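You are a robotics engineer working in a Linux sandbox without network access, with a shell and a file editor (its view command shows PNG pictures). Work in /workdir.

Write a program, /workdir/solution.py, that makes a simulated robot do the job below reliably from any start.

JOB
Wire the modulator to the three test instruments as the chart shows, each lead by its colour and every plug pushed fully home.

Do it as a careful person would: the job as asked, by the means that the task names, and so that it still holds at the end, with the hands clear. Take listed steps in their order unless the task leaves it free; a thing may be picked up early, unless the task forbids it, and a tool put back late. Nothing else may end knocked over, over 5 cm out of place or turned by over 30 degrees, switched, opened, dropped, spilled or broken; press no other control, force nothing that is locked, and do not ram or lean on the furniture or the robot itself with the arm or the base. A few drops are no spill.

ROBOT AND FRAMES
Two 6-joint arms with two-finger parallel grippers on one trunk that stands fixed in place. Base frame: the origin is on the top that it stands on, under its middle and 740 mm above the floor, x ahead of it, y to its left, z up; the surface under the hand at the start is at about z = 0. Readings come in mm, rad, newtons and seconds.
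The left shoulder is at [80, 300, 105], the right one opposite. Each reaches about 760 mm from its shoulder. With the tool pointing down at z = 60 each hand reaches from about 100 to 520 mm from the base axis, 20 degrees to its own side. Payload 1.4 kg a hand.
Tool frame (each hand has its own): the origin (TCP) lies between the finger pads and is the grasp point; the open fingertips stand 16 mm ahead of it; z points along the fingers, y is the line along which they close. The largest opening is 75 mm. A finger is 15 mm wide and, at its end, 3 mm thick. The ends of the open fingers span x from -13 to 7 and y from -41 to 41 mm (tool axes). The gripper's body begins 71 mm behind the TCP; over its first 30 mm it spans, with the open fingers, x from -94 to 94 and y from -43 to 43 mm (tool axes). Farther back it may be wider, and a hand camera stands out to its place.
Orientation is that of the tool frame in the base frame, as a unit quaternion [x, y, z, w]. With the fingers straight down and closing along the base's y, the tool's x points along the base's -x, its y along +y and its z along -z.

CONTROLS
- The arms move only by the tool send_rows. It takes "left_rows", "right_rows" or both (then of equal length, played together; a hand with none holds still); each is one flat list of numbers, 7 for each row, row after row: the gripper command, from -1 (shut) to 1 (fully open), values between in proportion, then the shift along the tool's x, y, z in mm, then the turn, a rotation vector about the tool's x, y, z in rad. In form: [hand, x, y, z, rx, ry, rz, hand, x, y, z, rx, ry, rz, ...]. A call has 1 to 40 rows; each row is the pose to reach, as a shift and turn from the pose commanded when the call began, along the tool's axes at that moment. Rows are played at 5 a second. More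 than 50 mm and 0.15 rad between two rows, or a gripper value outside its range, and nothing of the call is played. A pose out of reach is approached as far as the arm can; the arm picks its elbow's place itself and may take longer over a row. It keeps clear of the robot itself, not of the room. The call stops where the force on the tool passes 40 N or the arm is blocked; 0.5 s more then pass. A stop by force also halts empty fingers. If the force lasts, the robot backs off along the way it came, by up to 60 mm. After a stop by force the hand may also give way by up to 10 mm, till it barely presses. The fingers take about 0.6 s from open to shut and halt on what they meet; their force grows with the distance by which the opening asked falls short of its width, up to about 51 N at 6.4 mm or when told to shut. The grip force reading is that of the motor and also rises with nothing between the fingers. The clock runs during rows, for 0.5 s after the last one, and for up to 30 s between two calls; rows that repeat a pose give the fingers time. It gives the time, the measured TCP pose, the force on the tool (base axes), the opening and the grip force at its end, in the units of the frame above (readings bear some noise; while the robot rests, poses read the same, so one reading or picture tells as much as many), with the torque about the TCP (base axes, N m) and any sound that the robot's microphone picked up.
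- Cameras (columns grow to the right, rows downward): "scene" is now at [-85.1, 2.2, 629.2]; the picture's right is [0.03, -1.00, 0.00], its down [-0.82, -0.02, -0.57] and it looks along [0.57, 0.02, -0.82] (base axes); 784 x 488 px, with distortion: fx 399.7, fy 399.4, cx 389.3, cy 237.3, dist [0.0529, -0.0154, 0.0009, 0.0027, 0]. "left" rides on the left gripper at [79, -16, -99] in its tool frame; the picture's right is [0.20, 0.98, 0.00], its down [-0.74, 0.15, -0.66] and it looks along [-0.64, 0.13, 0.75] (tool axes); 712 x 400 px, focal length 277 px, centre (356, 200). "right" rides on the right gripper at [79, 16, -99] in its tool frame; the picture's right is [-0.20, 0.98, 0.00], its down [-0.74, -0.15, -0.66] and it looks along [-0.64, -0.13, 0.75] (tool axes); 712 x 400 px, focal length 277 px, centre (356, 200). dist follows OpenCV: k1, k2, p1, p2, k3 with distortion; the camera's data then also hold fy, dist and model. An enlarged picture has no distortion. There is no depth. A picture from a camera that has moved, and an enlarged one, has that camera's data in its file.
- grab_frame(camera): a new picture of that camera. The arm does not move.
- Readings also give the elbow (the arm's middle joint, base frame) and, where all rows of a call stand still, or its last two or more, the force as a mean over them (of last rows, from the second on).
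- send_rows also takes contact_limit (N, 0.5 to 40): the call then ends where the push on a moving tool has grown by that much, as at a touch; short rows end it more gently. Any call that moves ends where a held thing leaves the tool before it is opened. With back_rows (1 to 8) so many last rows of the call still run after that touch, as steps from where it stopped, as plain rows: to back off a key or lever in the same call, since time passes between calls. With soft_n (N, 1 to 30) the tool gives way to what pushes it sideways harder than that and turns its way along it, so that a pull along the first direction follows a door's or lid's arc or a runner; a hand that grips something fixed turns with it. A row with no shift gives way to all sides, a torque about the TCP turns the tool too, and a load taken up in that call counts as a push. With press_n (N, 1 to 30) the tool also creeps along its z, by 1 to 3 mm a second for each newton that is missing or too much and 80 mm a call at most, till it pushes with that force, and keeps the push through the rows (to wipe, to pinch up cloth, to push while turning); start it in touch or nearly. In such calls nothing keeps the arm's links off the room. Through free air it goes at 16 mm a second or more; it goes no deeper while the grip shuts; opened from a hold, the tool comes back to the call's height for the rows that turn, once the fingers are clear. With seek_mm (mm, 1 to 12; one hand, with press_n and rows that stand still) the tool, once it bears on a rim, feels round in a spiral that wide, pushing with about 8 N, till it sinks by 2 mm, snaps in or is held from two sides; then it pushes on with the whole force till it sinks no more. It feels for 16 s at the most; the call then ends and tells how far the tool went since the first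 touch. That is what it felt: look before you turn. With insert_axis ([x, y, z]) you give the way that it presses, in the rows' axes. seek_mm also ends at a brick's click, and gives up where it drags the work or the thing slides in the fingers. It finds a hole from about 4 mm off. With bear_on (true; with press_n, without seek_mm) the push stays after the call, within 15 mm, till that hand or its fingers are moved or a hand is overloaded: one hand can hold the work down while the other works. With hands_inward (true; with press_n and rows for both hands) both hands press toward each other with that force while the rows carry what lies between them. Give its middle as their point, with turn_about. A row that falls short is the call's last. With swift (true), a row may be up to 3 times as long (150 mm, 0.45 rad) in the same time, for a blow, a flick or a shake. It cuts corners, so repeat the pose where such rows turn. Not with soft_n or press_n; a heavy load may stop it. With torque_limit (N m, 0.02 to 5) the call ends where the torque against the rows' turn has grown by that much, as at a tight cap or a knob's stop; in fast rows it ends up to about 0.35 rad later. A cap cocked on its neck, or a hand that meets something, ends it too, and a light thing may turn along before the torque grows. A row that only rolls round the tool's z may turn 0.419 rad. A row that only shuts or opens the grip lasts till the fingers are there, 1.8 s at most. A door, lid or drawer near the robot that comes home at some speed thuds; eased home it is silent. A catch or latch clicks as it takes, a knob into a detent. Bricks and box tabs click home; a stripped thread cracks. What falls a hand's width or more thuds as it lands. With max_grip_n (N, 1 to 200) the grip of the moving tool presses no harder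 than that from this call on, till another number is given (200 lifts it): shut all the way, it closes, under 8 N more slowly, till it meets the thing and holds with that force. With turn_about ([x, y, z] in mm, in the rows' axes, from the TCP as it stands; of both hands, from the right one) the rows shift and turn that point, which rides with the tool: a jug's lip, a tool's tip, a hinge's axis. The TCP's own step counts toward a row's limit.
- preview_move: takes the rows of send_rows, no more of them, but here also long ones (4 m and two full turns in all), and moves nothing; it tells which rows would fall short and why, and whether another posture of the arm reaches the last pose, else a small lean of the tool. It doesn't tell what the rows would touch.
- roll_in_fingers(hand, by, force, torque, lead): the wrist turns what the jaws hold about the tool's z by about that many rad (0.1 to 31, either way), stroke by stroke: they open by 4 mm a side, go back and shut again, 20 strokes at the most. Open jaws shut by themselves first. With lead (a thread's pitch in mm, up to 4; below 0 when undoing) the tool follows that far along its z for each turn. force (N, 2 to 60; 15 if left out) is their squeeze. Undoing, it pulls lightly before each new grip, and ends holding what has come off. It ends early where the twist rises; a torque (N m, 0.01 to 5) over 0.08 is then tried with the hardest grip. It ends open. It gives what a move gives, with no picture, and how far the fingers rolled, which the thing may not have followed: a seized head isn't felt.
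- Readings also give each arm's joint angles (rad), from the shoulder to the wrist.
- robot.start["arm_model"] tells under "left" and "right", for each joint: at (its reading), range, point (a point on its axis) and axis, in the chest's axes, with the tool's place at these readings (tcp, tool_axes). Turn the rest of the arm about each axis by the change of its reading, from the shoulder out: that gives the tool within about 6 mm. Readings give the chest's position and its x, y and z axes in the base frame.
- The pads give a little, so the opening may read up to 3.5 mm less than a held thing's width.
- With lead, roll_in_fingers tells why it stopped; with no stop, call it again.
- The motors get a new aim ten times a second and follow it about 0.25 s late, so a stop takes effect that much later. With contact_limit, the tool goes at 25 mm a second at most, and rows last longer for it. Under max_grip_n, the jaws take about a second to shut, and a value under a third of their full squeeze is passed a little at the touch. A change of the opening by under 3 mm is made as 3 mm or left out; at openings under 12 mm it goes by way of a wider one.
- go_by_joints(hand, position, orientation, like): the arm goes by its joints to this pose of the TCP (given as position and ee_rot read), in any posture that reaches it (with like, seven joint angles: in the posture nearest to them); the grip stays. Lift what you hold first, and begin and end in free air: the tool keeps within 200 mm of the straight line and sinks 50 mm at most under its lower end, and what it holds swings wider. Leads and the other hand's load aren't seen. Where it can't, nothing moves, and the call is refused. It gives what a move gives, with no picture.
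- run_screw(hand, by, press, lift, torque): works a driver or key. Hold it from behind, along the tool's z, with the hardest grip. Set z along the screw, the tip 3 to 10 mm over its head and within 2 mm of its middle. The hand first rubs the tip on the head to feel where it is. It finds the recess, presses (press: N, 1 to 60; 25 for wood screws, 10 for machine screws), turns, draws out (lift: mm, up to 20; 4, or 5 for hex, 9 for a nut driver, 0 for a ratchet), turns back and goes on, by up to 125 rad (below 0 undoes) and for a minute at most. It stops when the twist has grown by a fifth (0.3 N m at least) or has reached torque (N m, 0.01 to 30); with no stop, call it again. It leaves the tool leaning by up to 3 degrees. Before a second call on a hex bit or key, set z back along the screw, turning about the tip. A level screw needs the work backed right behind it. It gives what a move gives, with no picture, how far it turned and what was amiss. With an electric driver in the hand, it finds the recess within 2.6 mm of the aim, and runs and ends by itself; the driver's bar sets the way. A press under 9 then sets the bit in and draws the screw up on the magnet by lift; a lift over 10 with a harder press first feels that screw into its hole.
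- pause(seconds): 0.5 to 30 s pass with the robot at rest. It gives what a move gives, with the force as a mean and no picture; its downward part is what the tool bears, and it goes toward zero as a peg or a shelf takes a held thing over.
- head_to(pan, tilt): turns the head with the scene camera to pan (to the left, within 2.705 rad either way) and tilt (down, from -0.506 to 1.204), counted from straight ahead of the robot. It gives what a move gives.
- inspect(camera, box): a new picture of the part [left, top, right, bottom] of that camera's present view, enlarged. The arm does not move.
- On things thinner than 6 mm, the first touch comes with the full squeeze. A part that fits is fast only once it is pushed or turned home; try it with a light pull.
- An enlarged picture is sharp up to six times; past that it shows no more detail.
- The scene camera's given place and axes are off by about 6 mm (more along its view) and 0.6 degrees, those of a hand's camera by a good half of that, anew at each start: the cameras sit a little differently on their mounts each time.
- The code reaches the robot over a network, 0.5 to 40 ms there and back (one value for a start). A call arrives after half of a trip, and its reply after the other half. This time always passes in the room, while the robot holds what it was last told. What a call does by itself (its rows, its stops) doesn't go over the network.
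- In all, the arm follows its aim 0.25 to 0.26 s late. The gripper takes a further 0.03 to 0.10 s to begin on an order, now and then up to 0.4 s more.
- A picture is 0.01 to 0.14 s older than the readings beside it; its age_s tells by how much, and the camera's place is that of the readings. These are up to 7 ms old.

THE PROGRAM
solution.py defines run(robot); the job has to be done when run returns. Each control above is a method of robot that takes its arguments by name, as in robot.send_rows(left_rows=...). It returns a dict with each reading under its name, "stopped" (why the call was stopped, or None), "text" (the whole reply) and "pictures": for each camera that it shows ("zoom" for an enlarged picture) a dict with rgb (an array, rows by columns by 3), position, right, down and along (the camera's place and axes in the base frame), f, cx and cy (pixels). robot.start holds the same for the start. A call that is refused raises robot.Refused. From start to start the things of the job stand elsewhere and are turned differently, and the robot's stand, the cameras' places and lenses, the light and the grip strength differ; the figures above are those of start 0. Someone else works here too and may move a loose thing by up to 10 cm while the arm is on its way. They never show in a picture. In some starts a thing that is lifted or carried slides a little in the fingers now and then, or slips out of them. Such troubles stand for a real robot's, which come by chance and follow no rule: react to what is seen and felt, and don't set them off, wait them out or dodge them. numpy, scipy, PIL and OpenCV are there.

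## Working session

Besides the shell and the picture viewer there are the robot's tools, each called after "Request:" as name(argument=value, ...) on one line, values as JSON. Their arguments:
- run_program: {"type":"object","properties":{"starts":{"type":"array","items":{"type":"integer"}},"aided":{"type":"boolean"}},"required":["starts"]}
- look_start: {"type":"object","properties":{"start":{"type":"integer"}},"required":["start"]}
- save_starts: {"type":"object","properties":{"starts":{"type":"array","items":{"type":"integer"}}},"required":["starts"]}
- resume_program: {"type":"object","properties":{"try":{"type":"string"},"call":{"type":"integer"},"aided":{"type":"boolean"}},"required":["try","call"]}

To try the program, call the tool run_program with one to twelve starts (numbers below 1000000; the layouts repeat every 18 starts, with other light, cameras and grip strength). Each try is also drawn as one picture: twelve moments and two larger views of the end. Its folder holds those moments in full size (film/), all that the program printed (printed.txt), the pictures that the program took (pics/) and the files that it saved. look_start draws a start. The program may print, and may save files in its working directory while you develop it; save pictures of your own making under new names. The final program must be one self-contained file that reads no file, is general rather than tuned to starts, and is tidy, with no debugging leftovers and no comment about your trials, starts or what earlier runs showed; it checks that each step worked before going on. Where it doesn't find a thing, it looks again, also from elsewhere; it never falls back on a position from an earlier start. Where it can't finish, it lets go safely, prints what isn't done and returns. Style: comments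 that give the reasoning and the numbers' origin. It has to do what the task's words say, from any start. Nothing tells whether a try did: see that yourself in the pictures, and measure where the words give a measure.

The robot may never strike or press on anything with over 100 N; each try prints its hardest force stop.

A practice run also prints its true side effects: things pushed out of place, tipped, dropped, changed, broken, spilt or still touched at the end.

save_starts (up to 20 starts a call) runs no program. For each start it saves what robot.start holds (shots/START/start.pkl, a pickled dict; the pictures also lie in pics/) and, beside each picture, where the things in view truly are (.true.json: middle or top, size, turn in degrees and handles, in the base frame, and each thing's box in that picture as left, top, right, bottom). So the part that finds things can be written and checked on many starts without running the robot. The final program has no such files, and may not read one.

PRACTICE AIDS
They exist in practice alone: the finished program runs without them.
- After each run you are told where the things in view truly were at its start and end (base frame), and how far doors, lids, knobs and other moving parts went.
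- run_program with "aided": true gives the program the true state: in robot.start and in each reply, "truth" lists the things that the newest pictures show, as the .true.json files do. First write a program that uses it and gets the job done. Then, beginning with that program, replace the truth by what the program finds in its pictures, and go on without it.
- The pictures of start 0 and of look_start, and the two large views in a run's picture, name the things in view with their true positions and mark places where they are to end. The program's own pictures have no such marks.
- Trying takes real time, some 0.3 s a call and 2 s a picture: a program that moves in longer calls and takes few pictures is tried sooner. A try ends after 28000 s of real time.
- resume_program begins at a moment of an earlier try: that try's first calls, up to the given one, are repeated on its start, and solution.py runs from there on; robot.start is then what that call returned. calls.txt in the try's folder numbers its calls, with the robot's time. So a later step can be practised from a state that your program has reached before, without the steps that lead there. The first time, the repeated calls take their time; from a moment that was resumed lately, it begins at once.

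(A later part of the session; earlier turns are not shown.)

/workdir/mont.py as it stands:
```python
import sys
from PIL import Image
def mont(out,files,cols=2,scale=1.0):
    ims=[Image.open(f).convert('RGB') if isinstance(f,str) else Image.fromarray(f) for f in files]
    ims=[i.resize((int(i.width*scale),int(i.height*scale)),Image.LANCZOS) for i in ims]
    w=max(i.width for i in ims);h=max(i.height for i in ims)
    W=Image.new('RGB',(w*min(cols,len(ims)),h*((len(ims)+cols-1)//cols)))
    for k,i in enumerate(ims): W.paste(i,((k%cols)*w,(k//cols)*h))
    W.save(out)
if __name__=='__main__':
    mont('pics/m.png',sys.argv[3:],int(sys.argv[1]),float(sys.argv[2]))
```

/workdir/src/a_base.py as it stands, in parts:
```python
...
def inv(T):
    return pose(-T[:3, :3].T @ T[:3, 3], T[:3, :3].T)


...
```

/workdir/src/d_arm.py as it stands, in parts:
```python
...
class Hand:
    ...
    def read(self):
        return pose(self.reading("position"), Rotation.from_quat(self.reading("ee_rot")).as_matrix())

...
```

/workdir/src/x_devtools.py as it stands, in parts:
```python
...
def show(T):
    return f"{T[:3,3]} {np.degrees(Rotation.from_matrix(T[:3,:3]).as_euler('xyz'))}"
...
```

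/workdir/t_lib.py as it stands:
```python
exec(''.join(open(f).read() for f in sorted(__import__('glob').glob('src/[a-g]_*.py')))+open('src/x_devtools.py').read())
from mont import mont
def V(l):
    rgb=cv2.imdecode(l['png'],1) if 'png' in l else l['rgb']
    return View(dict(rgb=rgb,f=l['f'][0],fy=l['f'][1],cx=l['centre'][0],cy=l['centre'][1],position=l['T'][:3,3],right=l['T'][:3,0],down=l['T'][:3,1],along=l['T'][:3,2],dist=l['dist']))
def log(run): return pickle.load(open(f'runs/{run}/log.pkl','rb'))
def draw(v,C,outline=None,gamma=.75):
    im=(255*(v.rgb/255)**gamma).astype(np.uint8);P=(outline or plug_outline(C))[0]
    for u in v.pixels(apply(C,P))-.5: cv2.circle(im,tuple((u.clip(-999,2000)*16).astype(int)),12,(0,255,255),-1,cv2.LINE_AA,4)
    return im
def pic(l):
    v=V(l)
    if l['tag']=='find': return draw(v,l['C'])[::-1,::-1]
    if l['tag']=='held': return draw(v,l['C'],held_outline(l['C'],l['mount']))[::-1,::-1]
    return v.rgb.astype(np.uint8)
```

View /workdir/pics/m.png

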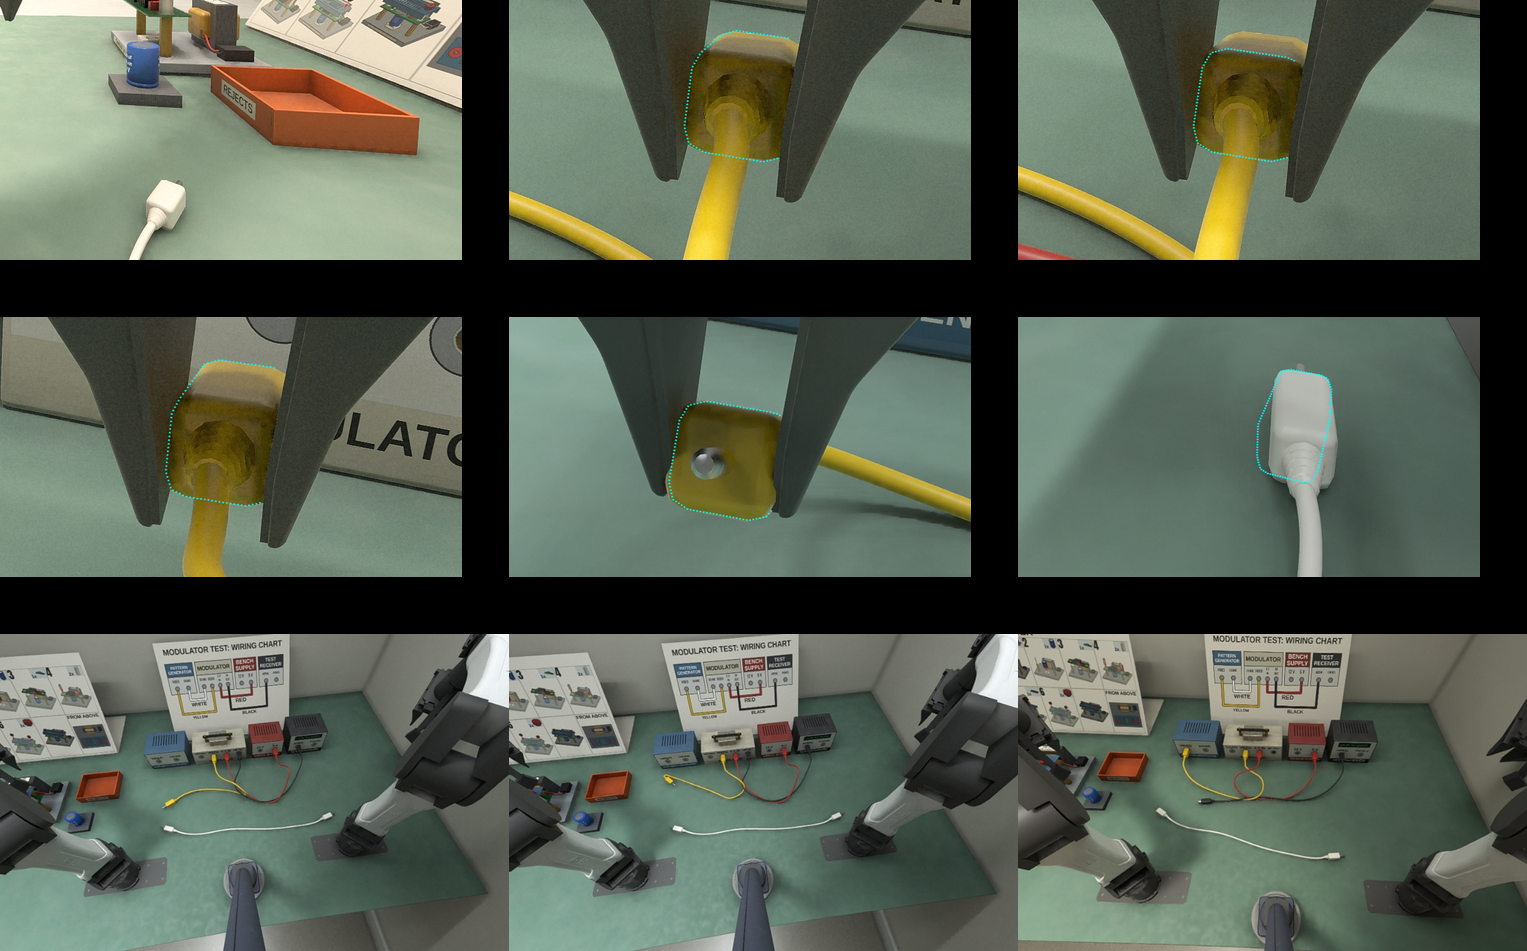

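```bash
cd /workdir; f(){ grep -E "^#($2) " runs/$1/replies.txt | sed -E 's/ \| (left|right)_(ee_rot|moment|grip_width|grasp_force|joint angles): [^|]*//g; s/\| stops so far[^|]*//' | cut -c1-$3; }; f 018_start1 "274|275|276" 420; echo; grep -n "leant" runs/018_start1/replies.txt | head -1 | cut -c1-700; grep -c leant runs/018_start*/replies.txt; echo; f 018_start0 "99|100|101|102|103|239|243" 420; python3 - <<'E'
exec(open('t_lib.py').read())
for l in log('018_start0'):
    if l['n'] in(244,104): print(show(l['T']@inv(l['mount'])),show(l['prior']),show(l['T']@l['prior']))
E
```

```text
#274 send_rows {'left_rows': (3, [-0.31, 0.0, 0.0, 0.0, 0.0, 0.0, 0.0])} :: t: 324.6 | left_position: [416.2, 141.7, 54.5]| left_contact_force: [1.5, -0.9, -1.9] | left_mean force: [1.47, -0.35, -2.72]| left_grip_width: 25.8| left_joint angles: [0.506, 0.082, 0.0, 2.145, 0.253, 1.908, 0.517] | the right forearm leant on something, up to 7 N 
#275 send_rows {'left_rows': (14, [-0.31, -45.07, 353.81, -190.24, -0.42, 0.18, -0.56])} :: t: 327.9 | left_position: [290.0, 498.2, 197.7]| left_contact_force: [-0.9, -1.7, -2.3]| left_grip_width: 25.8| left_joint angles: [-0.728, -0.131, 0.0, 1.686, 1.098, 1.566, 0.086] | the right forearm leant on something, up to 7 N 
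#276 grab_frame {'camera': 'scene'} :: taken

32:#32 send_rows {'left_rows': (20, [-1.0, 59.12, 17.84, -99.19, -0.62, 0.26, -1.06])} :: t: 49.7 | left_position: [328.4, -104.3, 57.0] | left_ee_rot: [-0.046, 0.986, -0.009, 0.159] | left_contact_force: [1.9, -5.1, 0.8] | left_moment: [0.0, 0.06, -0.01] | left_grip_width: 12.6 | left_grasp_force: 55.8 | left_joint angles: [0.998, 0.806, 0.0, 0.949, 1.206, 1.836, 1.066] | the right forearm leant on something, up to 4 N
runs/018_start0/replies.txt:6
runs/018_start1/replies.txt:88
runs/018_start2/replies.txt:1

#99 send_rows {'left_rows': (3, [-1.0, -11.49, -3.26, 2.84, 0.0, -0.04, -0.03])} :: t: 110.4 | left_position: [409.8, 103.4, 44.1]| left_contact_force: [-31.6, 0.9, 4.8]| left_grip_width: 13.0| left_joint angles: [0.66, 0.106, 0.0, 2.248, 0.019, 2.054, 0.504]
#100 send_rows {'left_rows': (3, [-1.0, -12.13, -3.47, 2.73, 0.0, -0.04, -0.02])} :: t: 111.5 | left_position: [410.4, 103.0, 44.2]| left_contact_force: [-33.1, 2.4, 3.0]| left_grip_width: 13.0| left_joint angles: [0.658, 0.11, 0.0, 2.244, 0.019, 2.056, 0.503]
#101 send_rows {'left_rows': (3, [-1.0, -11.81, -3.18, 2.4, 0.0, -0.04, -0.02])} :: t: 112.5 | left_position: [399.3, 106.7, 35.1]| left_contact_force: [-0.8, -0.1, -2.1]| left_grip_width: 13.0| left_joint angles: [0.658, 0.11, 0.0, 2.243, 0.082, 2.03, 0.499] | stopped in row 3 (left hand): the force on the tool passed its limit at 40 N (the readings are from after the stop); the commanded pose is now the measured on
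#102 send_rows {'left_rows': (4, [-1.0, 2.85, -5.71, -16.51, 0.01, -0.05, -0.03])} :: t: 113.8 | left_position: [394.9, 97.8, 51.7]| left_contact_force: [2.4, -1.7, -0.7]| left_grip_width: 13.0| left_joint angles: [0.712, 0.047, 0.0, 2.309, -0.016, 2.107, 0.541] 
#103 send_rows {'left_rows': (10, [-1.0, 24.86, 0.43, -56.69, -0.01, 0.54, -0.02])} :: t: 116.3 | left_position: [336.8, 98.1, 67.5]| left_contact_force: [-1.5, 1.8, -0.4]| left_grip_width: 13.0| left_joint angles: [0.651, 0.099, 0.0, 1.955, 0.735, 1.78, 0.686] 
#239 send_rows {'right_rows': (11, [-0.31, -19.85, -275.0, -146.99, 0.13, 0.1, 0.45])} :: t: 275.1 | right_position: [315.2, -461.7, 202.8]| right_contact_force: [-2.0, 2.5, -2.0]| right_grip_width: 25.8| right_joint angles: [-0.7, -0.141, 0.0, 1.693, 1.098, 1.293, -0.115] 
#243 send_rows {'right_rows': (28, [-0.2, 463.42, 513.4, -92.51, -1.37, -0.02, -1.94])} :: t: 281.4 | right_position: [150.7, 213.0, 151.4]| right_contact_force: [0.8, 2.9, 1.8]| right_grip_width: 29.8| right_joint angles: [1.319, 0.447, 0.0, 1.333, 0.609, 1.208, -0.487] | the right forearm leant on something, up to 4 N 
[336.1  99.8  67.4] [-178.5   23.8 -178.3] [ -8.7  -9.4 166. ] [  81.7  -82.  -163.3] [367.3 100.   47. ] [-2.2 26.9  0.2]
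[151.1 213.6 149.9] [-170.3   44.9  -63.3] [-136.8 -143.2  110.2] [119.3 -83.5 149.5] [286.5 214.9   7. ] [ 0.  0. 96.]
```

View /workdir/runs/018_start1/film.png

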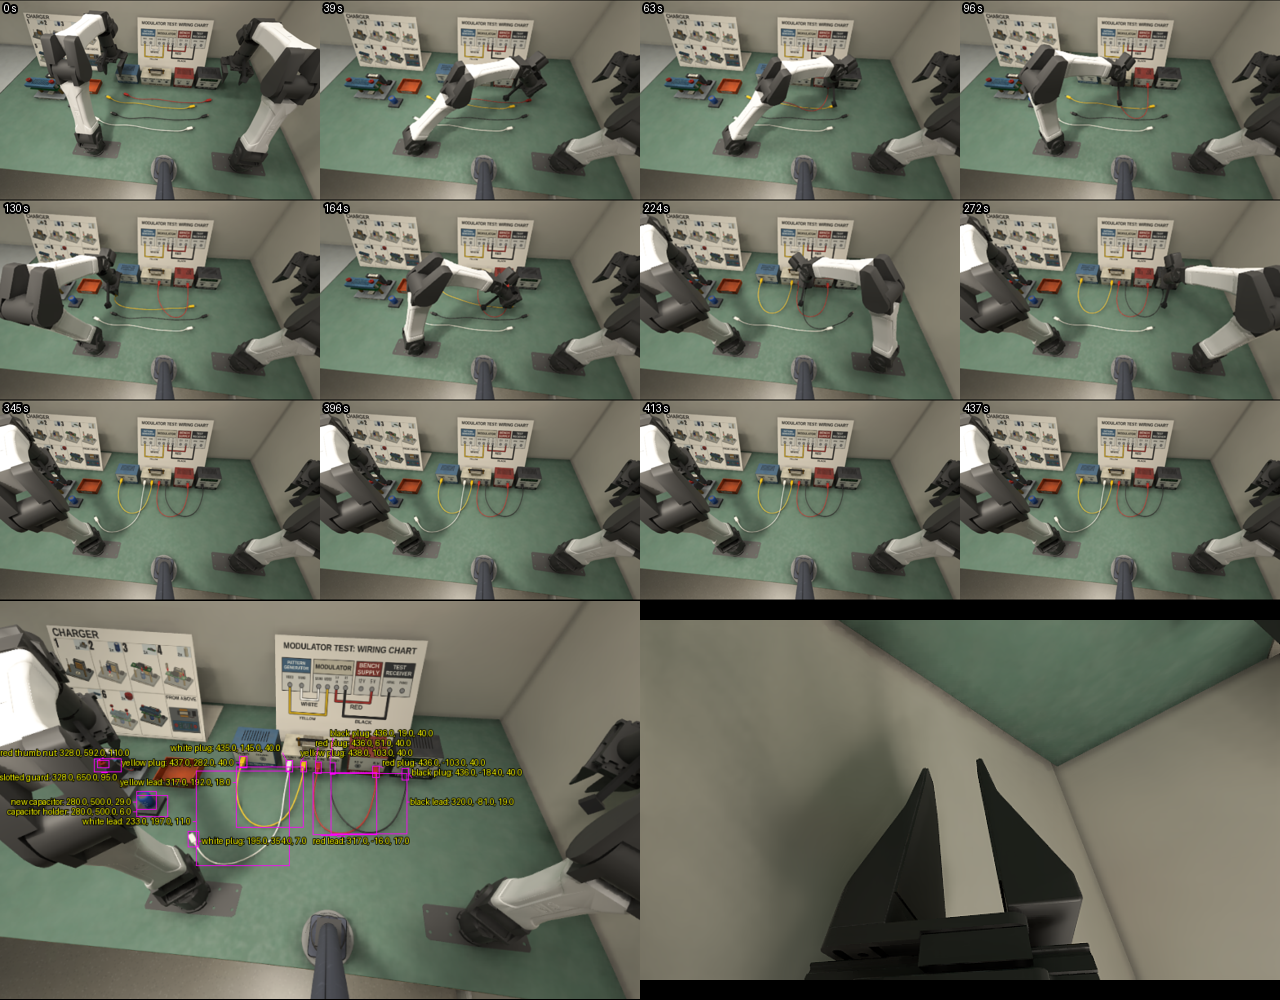

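```bash
cd /workdir; ls; ls src; wc -l src/*; cat src/a_base.py
```

```text
ba.pkl
ba.py
ba2.py
build.sh
cal.py
dev.py
fing.py
kin.py
mont.py
pics
runs
see.py
shots
solution.py
src
start0
t_e.py
t_find.py
t_find2.py
t_held.py
t_k.py
t_lib.py
t_mesh.py
t_plug.py
t_row.py
views.pkl
a_base.py
b_row.py
c_plug.py
d_arm.py
f_job.py
x_common.py
x_dev.py
x_devtools.py
x_exp1.py
x_exp2.py
x_exp3.py
x_exp4.py
x_exp5.py
  197 src/a_base.py
   94 src/b_row.py
   62 src/c_plug.py
  189 src/d_arm.py
  273 src/f_job.py
   37 src/x_common.py
   50 src/x_dev.py
   27 src/x_devtools.py
   52 src/x_exp1.py
   25 src/x_exp2.py
   13 src/x_exp3.py
   22 src/x_exp4.py
   57 src/x_exp5.py
 1098 total
from itertools import product

import cv2
import numpy as np
from scipy.ndimage import gaussian_filter1d, map_coordinates
from scipy.optimize import least_squares
from scipy.spatial.transform import Rotation

# ---------------------------------------------------------------- poses (4 x 4, mm)

def turn(rotvec):
    return cv2.Rodrigues(np.asarray(rotvec, float))[0]


def rotvec(R):
    return Rotation.from_matrix(R).as_rotvec()


def pose(p=(0, 0, 0), R=np.eye(3)):
    T = np.eye(4)
    T[:3, :3], T[:3, 3] = R, p
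    return T


def flat_pose(x, y, z, yaw=0.0):
    return pose((x, y, z), turn((0, 0, yaw)))


def inv(T):
    return pose(-T[:3, :3].T @ T[:3, 3], T[:3, :3].T)


def apply(T, P):
    return np.asarray(P, float) @ T[:3, :3].T + T[:3, 3]


def shifted(T, d):
    return pose(d) @ T


def heading(T):
    return np.arctan2(T[1, 0], T[0, 0])


def gap(A, B):
    """Distance and angle between two poses."""
    return np.linalg.norm(A[:3, 3] - B[:3, 3]), np.linalg.norm(rotvec(A[:3, :3].T @ B[:3, :3]))


def between(A, B, s):
    w = rotvec(A[:3, :3].T @ B[:3, :3])
    return pose(A[:3, 3] + s * (B[:3, 3] - A[:3, 3]), A[:3, :3] @ turn(s * w))


def unit(v):
    return v / (np.linalg.norm(v, axis=-1, keepdims=True) + 1e-12)


def leaning(lean):
    """Tool axes with the fingers leaning forward (+x) by this angle from straight down."""
    return turn((0, -lean, 0)) @ np.diag([-1.0, 1.0, -1.0])


# ---------------------------------------------------------------- pictures

class View:
    """A picture with its lens. T is the camera's pose in the base frame, as far as it is known."""

    def __init__(self, picture):
        self.rgb = np.asarray(picture["rgb"], np.float32)
        self.size = np.array(self.rgb.shape[1::-1])
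        self.f = np.array([picture["f"], picture.get("fy", picture["f"])], float)
        self.centre = np.array([picture["cx"], picture["cy"]], float)
        self.dist = picture.get("dist")
        axes = np.stack([picture["right"], picture["down"], picture["along"]], 1)
        self.T = pose(picture["position"], Rotation.from_matrix(axes).as_matrix())

    def pixels(self, Q):
        """Pixels of points in the camera's frame; those behind the camera land far outside."""
        xy = np.clip(Q[..., :2] / np.maximum(Q[..., 2:], 1e-3), -3, 3)
        if self.dist is not None:
            k1, k2, p1, p2, k3 = self.dist
            x, y = xy[..., 0], xy[..., 1]
            r = np.minimum(x * x + y * y, 3.0)
            s = 1 + r * (k1 + r * (k2 + r * k3))
            xy = np.stack([x * s + 2 * p1 * x * y + p2 * (r + 2 * x * x),
                           y * s + p1 * (r + 2 * y * y) + 2 * p2 * x * y], -1)
        return xy * self.f + self.centre

    def project(self, P):
        return self.pixels(apply(inv(self.T), P))

    def inside(self, uv, margin=0):
        return ((uv > margin) & (uv < self.size - margin)).all(-1)

    def sample(self, image, P):
        """The image at a grid of points in the base frame."""
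        uv = (self.project(P) - 0.5).astype(np.float32)
        return cv2.remap(image, uv[..., 0], uv[..., 1], cv2.INTER_LINEAR)


def blur(image, sigma):
    return cv2.GaussianBlur(np.asarray(image, np.float32), (0, 0), sigma)


def edge_frame(view, C, outline):
    """Pixels and picture normals of an outline (points, tangents, bright sides) at pose C in the camera."""
    P, tangent, bright = outline
    uv = view.pixels(apply(C, P))
    d = view.pixels(apply(C, P + 0.1 * tangent)) - uv
    n = unit(np.stack([-d[:, 1], d[:, 0]], 1))
    return uv, n * np.sign(((view.pixels(apply(C, P + 0.1 * bright)) - uv) * n).sum(1))[:, None]


def edge_strength(image, uv, n, s):
    """How steeply the image changes at distances s along each normal.

    In an image of one channel only a rise counts. In a colour image any change does, and neighbouring
    profiles are averaged against the grain.
    """
    along = np.arange(-3, 4, 1.5) if image.ndim == 3 else np.zeros(1)
    at = uv[:, None, None] + s[:, None, None] * n[:, None, None] + along[:, None] * n[:, None, None, ::-1] * (-1, 1) - 0.5
    profiles = [map_coordinates(channel, [at[..., 1], at[..., 0]], order=1, cval=np.nan).mean(2)
                for channel in np.atleast_3d(image).transpose(2, 0, 1)]
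    slopes = gaussian_filter1d(profiles, 1.5, axis=2, order=1) / (s[1] - s[0])
    return np.sqrt((slopes ** 2).mean(0)) if image.ndim == 3 else slopes[0]


def find_edges(image, uv, n, reach, floor):
    """Along each normal, the clearest edge within reach, to a fraction of a pixel."""
    s = np.arange(-reach - 1, reach + 1.01, 0.25)
    slope = edge_strength(image, uv, n, s)
    seen = np.isfinite(slope).all(1)
    slope = np.nan_to_num(slope)
    k = np.argmax(slope[:, 4:-4], 1) + 4
    a, b, c = (slope[np.arange(len(k)), k + i] for i in (-1, 0, 1))
    offset = s[k] + 0.125 * (a - c) / np.minimum(a - 2 * b + c, -1e-9)
    return seen & (b > floor) & (b >= a) & (b >= c), uv + n * offset[:, None], seen


def fit_outline(view, image, outline_at, C, prior, sigma, reaches, floor, pivot=(0, 0, 0)):
    """Move a thing's pose in the camera, C, until its outline lies on the picture's edges.

    prior is the pose expected and sigma its spread (three turns about pivot, three shifts, in the
    thing's axes). Returns the pose, and for each outline point whether it lies on an edge and
    whether it is in the picture.
    """
    base = prior @ pose(pivot)
    D = inv(base) @ C @ pose(pivot)
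    x = np.r_[rotvec(D[:3, :3]), D[:3, 3]]
    weight = 1 / np.asarray(sigma, float)

    def at(x):
        return base @ pose(x[3:], turn(x[:3])) @ inv(pose(pivot))

    for reach in reaches:
        outline = outline_at(at(x))
        uv, n = edge_frame(view, at(x), outline)
        found, edge, seen = find_edges(image, uv, n, reach, floor)

        def misfit(x):
            return ((view.pixels(apply(at(x), outline[0])) - edge) * n).sum(1)

        for _ in range(4):
            r = misfit(x)
            J = np.stack([(misfit(x + d) - r) / 1e-4 for d in 1e-4 * np.eye(6)], 1)
            # Cauchy weights; neighbouring points err together, so each counts as good to half the reach.
            w = found / (1 + (4 * r / reach) ** 2) / (reach / 2) ** 2
            x = x - np.linalg.solve(J.T @ (J * w[:, None]) + np.diag(weight ** 2),
                                    J.T @ (w * r) + weight ** 2 * x)
    return at(x), found & (np.abs(misfit(x)) < 0.4 * reaches[-1]), seen


def best_shifts(view, image, outline_at, guesses, reach):
    """For each guessed pose in the camera, the turn of the camera that best lays the outline on edges."""
    soft = blur(image, 1.3)
    g = (cv2.Sobel(soft, cv2.CV_32F, 1, 0) + 1j * cv2.Sobel(soft, cv2.CV_32F, 0, 1)) / 8
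    # Squaring a direction as a complex number makes a rise and a fall count alike.
    power = 2 if image.ndim == 3 else 1
    g = (g ** 2).mean(2) / ((np.abs(g) ** 2).mean(2) + 0.012 ** 2) if power == 2 else g / (np.abs(g) + 0.02)
    g = np.pad([g.real, g.imag], ((0, 0), (2 * reach, 2 * reach), (2 * reach, 2 * reach))).astype(np.float32)
    results = []
    for C in guesses:
        uv, n = edge_frame(view, C, outline_at(C))
        keep = view.inside(uv, 1 - reach)
        votes = np.zeros((2 * reach + 1,) * 2, np.float32)
        for (u, v), d in zip(uv[keep].astype(int) + reach, (n[keep] @ (1, 1j)) ** power):
            window = g[:, v:v + 2 * reach + 1, u:u + 2 * reach + 1]
            votes += float(d.real) * window[0] + float(d.imag) * window[1]
        v, u = np.array(np.unravel_index(votes.argmax(), votes.shape)) - reach
        results.append((votes.max(), pose(R=turn((-v / view.f[1], u / view.f[0], 0))) @ C))
    return [C for _, C in sorted(results, key=lambda r: -r[0])]


def brightness(view):
    """Logarithmic, so that an edge is as steep in shade as in light."""
    return np.log(blur(view.rgb[..., 1], 0.6) + 10)
```

```bash
cd /workdir; cat src/b_row.py src/c_plug.py
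```

```text
# ---------------------------------------------------------------- the instruments

# The four fronts lie in one plane. Row frame: origin on the mat under the middle of that plane,
# x into the instruments, y to the left. The sizes were measured from pictures of the fronts.
SOCKET_Y = np.array([261, 205, 124, 82, 40, -2, -74, -124, -205, -261], float)
SOCKET_Z = 40.0
RING_RADIUS = 9.17
# Light front plates (1) and the receiver's dark display (-1): left, right, bottom, top.
PLATES = [(291, 171, 21, 77, 1), (-48, -150, 21, 77, 1), (-174, -292, 21, 93, 1), (-188, -278, 70, 88, -1)]
MODULATOR_BAND = (141, -19, 21)
# Each case: left, right, height (the modulator's with the part on its top).
CASES = [(294, 168, 82), (150, -28, 68), (-44, -154, 82), (-170, -296, 98)]
CASE_DEPTH = 110


def row_outline():
    points = []
    for y in SOCKET_Y:
        for a in np.linspace(0, 2 * np.pi, 24, endpoint=False):
            points.append((y + RING_RADIUS * np.cos(a), SOCKET_Z + RING_RADIUS * np.sin(a), np.cos(a), np.sin(a)))
    for left, right, bottom, top, light in PLATES:
        for y in np.linspace(left - 5, right + 5, 24):
            points += [(y, bottom, 0, light), (y, top, 0, -light)]
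        for z in np.arange(bottom + 4, top - 3, 4.5):
            points += [(left, z, -light, 0), (right, z, light, 0)]
    points += [(y, MODULATOR_BAND[2], 0, 1) for y in np.linspace(*MODULATOR_BAND[:2], 24)]
    points = np.array(points)
    P, bright = np.insert(points[:, :2], 0, 0, 1), np.insert(points[:, 2:], 0, 0, 1)
    return P, np.cross(bright, (1, 0, 0)), bright


ROW_OUTLINE = row_outline()


def fit_row(view, guesses, prior, sigma, pivot, reach):
    """The row's pose in the camera, and how many of its outline points bear that out."""
    image = brightness(view)
    fits = [fit_outline(view, image, lambda _: ROW_OUTLINE, C, C if prior is None else prior, sigma,
                        (6, 4, 3, 2, 1.5, 1.5), 0.03, pivot)
            for C in best_shifts(view, image, lambda _: ROW_OUTLINE, guesses, reach)[:3]]
    C, good, _ = max(fits, key=lambda fit: fit[1].sum())
    return C, good


def locate_row(view):
    """The row's pose in the base frame from a whole scene picture, or None."""
    guesses = [inv(view.T) @ flat_pose(x, y, 0, yaw) for x in range(250, 560, 60)
               for y in range(-240, 241, 80) for yaw in np.radians(np.arange(-10, 11, 2.5))]
    C, good = fit_row(view, guesses, None, (0.015, 0.015, 0.05, 10, 10, 10), (0, 0, SOCKET_Z), 20)
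    return (C, good.sum())


def stand_on_mat(view, C):
    """The row's pose in the base frame if it stands on the mat, from its pose in the scene camera."""
    T = view.T @ C
    eye, middle = view.T[:3, 3], apply(T, (0, 0, SOCKET_Z))
    middle = eye + (middle - eye) * (SOCKET_Z - eye[2]) / (middle[2] - eye[2])
    along = T[:3, 1] - (middle - eye) * T[2, 1] / (middle[2] - eye[2])
    return flat_pose(middle[0], middle[1], 0, np.arctan2(-along[0], along[1]))


# ---------------------------------------------------------------- the fingers

FINGER_REAR, FINGER_END = 6.85, 16.0      # tool x of the edge that faces the camera, tool z of the tips


def finger_thickness(z):
    return 2.36 + 0.18 * (FINGER_END - z)


def finger_outline(width):
    """Outline of both fingertips as the hand's camera sees it (tool frame; measured from pictures)."""
    rows = []
    for side in (1, -1):
        for d in np.linspace(2, 18, 12):
            rows.append([(FINGER_REAR, side * (width / 2 + finger_thickness(FINGER_END - d)), FINGER_END - d), (0, side * 0.18, -1), (0, side, 0)])
        for d in np.linspace(3, 24, 12):
            rows.append([(-6.6 - 0.77 * d, side * width / 2, FINGER_END - d), (-0.77, 0, -1), (0, -side, 0)])
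        for y in (0.8, 1.2, 1.6, 2.0):
            rows.append([(FINGER_REAR, side * (width / 2 + y), FINGER_END), (0, 1, 0), (0, 0, 1)])
    return tuple(np.array(rows, float).transpose(1, 0, 2))


def fit_mount(view, mount, width):
    """The camera's pose in the tool frame from the open fingertips, whose distance gives the depth."""
    image = np.log(blur(view.rgb.max(2), 0.7) + 10)
    outline = finger_outline(width)
    guesses = [pose((0, 0, dz)) @ inv(mount) for dz in range(-16, 17, 2)]
    fits = [fit_outline(view, image, lambda _: outline, C, inv(mount), (1e-4,) * 3 + (8,) * 3, (5, 3, 2, 1.5), 0.02)
            for C in best_shifts(view, image, lambda _: outline, guesses, 50)[:3]]
    C, good, _ = max(fits, key=lambda fit: fit[1].sum())
    return inv(C), good.mean()


# ---------------------------------------------------------------- the plugs

# Plug frame: origin in the middle of the body's front face, x along the pin, z up. All four kinds have
# the same body, a box with faceted round edges, and differ in the pin (sizes measured from pictures).
BODY_LENGTH, BODY_HALF, BODY_ROUNDING = 28.0, 7.0, 3.0
PIN_LENGTH = {"yellow": 14.0, "white": 14.0, "red": 9.0, "black": 9.0}
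MIDDLE = pose((-BODY_LENGTH / 2, 0, 0))


def body_vertices():
    facets = unit(np.array(list(product((0, 1), repeat=3))[1:], float))
    corner = np.array([BODY_LENGTH / 2, BODY_HALF, BODY_HALF]) + BODY_ROUNDING * (facets - 1)
    return apply(MIDDLE, np.concatenate([corner * signs for signs in product((1, -1), repeat=3)]))


BODY = body_vertices()


def plug_outline(C, count=120):
    """Evenly spread points on the body's silhouette at pose C in the camera."""
    Q = apply(C, BODY)
    xy = (1000 * Q[:, :2] / Q[:, 2:]).astype(np.float32)
    hull = cv2.convexHull(xy, returnPoints=False)[:, 0]
    hull = np.r_[hull, hull[0]]
    marks = np.r_[0, np.cumsum(np.linalg.norm(np.diff(xy[hull], axis=0), axis=1))]
    s = (np.arange(count) + 0.5) / count * marks[-1]
    k = np.searchsorted(marks, s) - 1
    a, b = BODY[hull[k]], BODY[hull[k + 1]]
    P = a + (b - a) * ((s - marks[k]) / (marks[k + 1] - marks[k]))[:, None]
    return P, unit(b - a), unit(MIDDLE[:3, 3] - P)


def held_outline(C, mount):
    """The part of a held plug's silhouette that the finger on the camera's side does not hide."""
    outline = plug_outline(C)
    P = apply(mount @ C, outline[0])
    x, y, z = (P + np.arange(2.0, 50)[:, None, None] * unit(mount[:3, 3] - P)).transpose(2, 0, 1)
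    into_finger = y * np.sign(mount[1, 3]) - BODY_HALF + 0.5
    hidden = (into_finger > 0) & (into_finger < finger_thickness(z)) & (x < FINGER_REAR + 1) & (z < FINGER_END + 1)
    return tuple(part[~hidden.any(0)] for part in outline)


def about_middle(P, shift=(0, 0, 0), angles=(0, 0, 0)):
    return P @ MIDDLE @ pose(shift, Rotation.from_euler("xyz", angles).as_matrix()) @ inv(MIDDLE)


def laid_flat(P):
    return flat_pose(*(P @ MIDDLE)[:3, 3], heading(P)) @ inv(MIDDLE)


def fit_plug(view, guesses, prior, sigma, reach, outline_at=plug_outline):
    """The plug's pose in the camera and the share of its outline that lies on edges.

    The glossy sides mirror the mat, so the silhouette is told by its sharpness and not by its colour.
    """
    image = np.log(blur(view.rgb, 0.7) + 10)
    fits = [fit_outline(view, image, outline_at, C, prior, sigma, (7, 5, 3, 2, 2), 0.012, MIDDLE[:3, 3])
            for C in best_shifts(view, image, outline_at, guesses, reach)[:5]]
    C, good, _ = max(fits, key=lambda fit: fit[1].mean())
    return C, good.mean()
```

```bash
cd /workdir; cat src/d_arm.py
```

```text
# ---------------------------------------------------------------- the arms

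JOINTS = [0, 1, 3, 4, 5, 6]     # the readings list seven joints, of which the third never moves
JOINT_STIFFNESS = np.array([260, 220, 220, 15.6, 13.6, 10])     # N m/rad, from pressing on a fixed thing
FULL_OPENING = 75.0
TRAVEL_HEIGHT = 130.0           # of the TCP: the tallest case, the fingertips ahead of it and a margin


class Setback(Exception):
    """A step did not work; the hand withdraws and the job is planned afresh."""


class Chain:
    """An arm's kinematics, from the robot's own description."""

    def __init__(self, model, chest):
        self.at = np.array(model["at"])[JOINTS]
        self.low, self.high = np.array(model["range"])[JOINTS].T
        self.points = apply(chest, np.array(model["point"])[JOINTS])
        self.axes = unit(np.array(model["axis"])[JOINTS]) @ chest[:3, :3].T
        self.tool = chest @ pose(model["tcp"], Rotation.from_matrix(np.array(model["tool_axes"]).T).as_matrix())

    def forward(self, q):
        """The tool's pose, and each joint's place and axis."""
        R, t, points, axes = np.eye(3), np.zeros(3), [], []
        for axis, point, angle in zip(self.axes, self.points, q - self.at):
            points.append(R @ point + t)
            axes.append(R @ axis)
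            r = turn(axis * angle)
            R, t = R @ r, t + R @ (point - r @ point)
        return pose(t, R) @ self.tool, np.array(points), np.array(axes)

    def solve(self, T, q=None):
        """Joint angles for a pose, or None where it is out of reach."""
        q = self.at if q is None else q
        for _ in range(40):
            now, points, axes = self.forward(q)
            error = np.r_[(T[:3, 3] - now[:3, 3]) / 200, cv2.Rodrigues(T[:3, :3] @ now[:3, :3].T)[0].ravel()]
            if np.abs(error).max() < 1e-3:
                return q
            J = np.r_[np.cross(axes, now[:3, 3] - points).T / 200, axes.T]
            step = J.T @ np.linalg.solve(J @ J.T + 1e-3 * np.eye(6), error)
            q = np.clip(q + step / max(1, np.abs(step).max() / 0.3), self.low, self.high)
        return None

    def slack(self, q):
        """How far the joints are from their stops."""
        return -1.0 if q is None else min((q - self.low).min(), (self.high - q).min())

    def wound_up(self, q, force, point):
        """The angles to command so that the soft joints stay at q and press with this force at this point."""
        _, points, axes = self.forward(q)
        return q + np.cross(axes, point - points) @ force / 1000 / JOINT_STIFFNESS


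class Hand:
    """One arm with its camera. Poses given to it and told by it are true ones, unless called read."""

    def __init__(self, robot, name, readings):
        self.robot, self.name, self.readings = robot, name, readings
        self.side = 1 if name == "left" else -1
        start = robot.start
        chest = pose(start["chest position"], Rotation.from_matrix(np.array(start["chest axes"]).T).as_matrix())
        self.chain = Chain(start["arm_model"][name], chest)
        self.command = self.read()
        self.opening = FULL_OPENING
        self.mount = inv(self.read()) @ View(start["pictures"][name]).T
        self.snaps = 0
        self.sightings = []
        self.offsets = np.zeros(9)
        self.rest = np.eye(4)

    def reading(self, key):
        return np.array(self.readings[f"{self.name}_{key}"], float)

    def read(self):
        return pose(self.reading("position"), Rotation.from_quat(self.reading("ee_rot")).as_matrix())

    def joints(self):
        return self.reading("joint angles")[JOINTS]

    def corrected(self, read, q, offsets):
        """A read pose with the joints' zero errors and a common shift taken out."""
        return shifted(self.chain.forward(q + offsets[:6])[0] @ inv(self.chain.forward(q)[0]) @ read, offsets[6:])

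    def tool(self):
        return self.corrected(self.read(), self.joints(), self.offsets) @ self.rest

    def sighted(self, true):
        """Learn from a true pose that the camera found: joint errors for everywhere, the rest for near here."""
        self.sightings.append((self.read(), self.joints(), true))

        def misfit(x):
            errors = [inv(self.corrected(read, q, x)) @ T for read, q, T in self.sightings[-40:]]
            return np.r_[np.ravel([np.r_[E[:3, 3] / 2, rotvec(E[:3, :3]) / 0.01] for E in errors]),
                         x[:6] / 0.02, x[6:] / 8]

        self.offsets = least_squares(misfit, self.offsets, x_scale=[0.02] * 6 + [8] * 3, max_nfev=4).x
        self.rest = inv(self.corrected(self.read(), self.joints(), self.offsets)) @ true

    def as_read(self, T):
        """What the readings will say when the tool is truly at T."""
        q = self.chain.solve(T)
        q = self.joints() if q is None else q - self.offsets[:6]
        nominal = self.chain.forward(q)[0]
        error = inv(nominal) @ self.corrected(nominal, q, self.offsets) @ self.rest
        return T @ inv(error)

    def rows(self, poses):
        steps = [inv(self.command) @ T for T in poses]
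        grip = 2 * self.opening / FULL_OPENING - 1
        return {f"{self.name}_rows": [float(v) for D in steps for v in (grip, *D[:3, 3], *rotvec(D[:3, :3]))]}

    def send(self, poses, **options):
        """Play read poses as rows."""
        for first in range(0, len(poses), 40):
            part = poses[first:first + 40]
            try:
                reply = self.robot.send_rows(**self.rows(part), **options)
            except self.robot.Refused as refusal:
                raise Setback(f"move refused: {refusal}")
            self.readings.update(reply)
            self.snaps += "snap" in reply["text"]
            # A row that falls short ends the call too, but is told in the text alone.
            why = reply["stopped"] or ("out of reach" if "out of reach" in reply["text"] else None)
            self.command = self.read() if why else part[-1]
            if why:
                raise Setback(why)

    def follow(self, poses, step=30.0, hold=1, **options):
        """Go through read poses in straight lines, easing in and out."""
        poses = [self.command] + list(poses)
        lengths = [max(d / step, a / min(0.004 * step, 0.14), 1e-6) for d, a in map(gap, poses, poses[1:])]
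        marks = np.r_[0, np.cumsum(lengths)]
        count = int(np.ceil(marks[-1] + min(1.5, marks[-1] / 2)))
        speed = np.minimum(1, (0.5 + np.minimum(np.arange(count), np.arange(count)[::-1])) / 1.5)
        rows = []
        for s in np.cumsum(speed) / speed.sum() * marks[-1]:
            k = min(np.searchsorted(marks, s, "right"), len(lengths)) - 1
            rows.append(between(poses[k], poses[k + 1], (s - marks[k]) / lengths[k]))
        self.send(rows + [poses[-1]] * hold, **options)

    def go(self, *poses, **options):
        self.follow([self.as_read(T) for T in poses], **options)

    def route(self, start, goal, height):
        """Up to this height, across, and down. Across goes by the joints, so that it stays in reach."""
        ends = []
        for T in (start, goal):
            raised = (shifted(T, (0, 0, up)) for up in np.linspace(max(0, height - T[2, 3]), 0, 5))
            ends.append(next((q for q in map(self.chain.solve, raised) if q is not None), self.joints()))
        across = [self.chain.forward(q)[0] for q in np.linspace(*ends, 13)]
        floors = np.linspace(min(across[0][2, 3], height), min(across[-1][2, 3], height), 13)
        return [shifted(T, (0, 0, max(0, floor - T[2, 3]))) for T, floor in zip(across, floors)] + [goal]

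    def travel(self, goal, height=TRAVEL_HEIGHT, step=35.0):
        self.follow(self.route(self.command, self.as_read(goal), height), step)

    def nudge(self, T, gain=1.0, extra=np.eye(4)):
        """Add what is missing to the command, so that sag and friction are made up for."""
        now = self.tool()
        self.follow([self.command @ inv(now) @ between(now, T, gain) @ extra], step=15)

    def wind_up(self, force, point):
        """The change of command that presses with this much more force at a point."""
        q = self.joints()
        return inv(self.chain.forward(q)[0]) @ self.chain.forward(self.chain.wound_up(q, force, point))[0]

    def grip(self, opening, rows=3):
        self.opening = opening
        self.send([self.command] * rows)

    def look(self, at=None, radius=30.0):
        """A picture; with at, one enlarged to this radius round that point."""
        camera = self.tool() @ self.mount
        if at is None:
            picture = self.robot.grab_frame(camera=self.name)["pictures"][self.name]
        else:
            whole = View(self.robot.start["pictures"][self.name])
            Q = apply(inv(camera), at)
            half = np.clip(radius * whole.f[0] / max(Q[2], 30) / whole.size[1], 1 / 12, 0.5) * whole.size
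            middle = np.clip(whole.pixels(Q), half, whole.size - half)
            box = [int(round(v)) for v in (*(middle - half), *(middle + half))]
            picture = self.robot.inspect(camera=self.name, box=box)["pictures"]["zoom"]
        view = View(picture)
        view.T = camera
        return view
```

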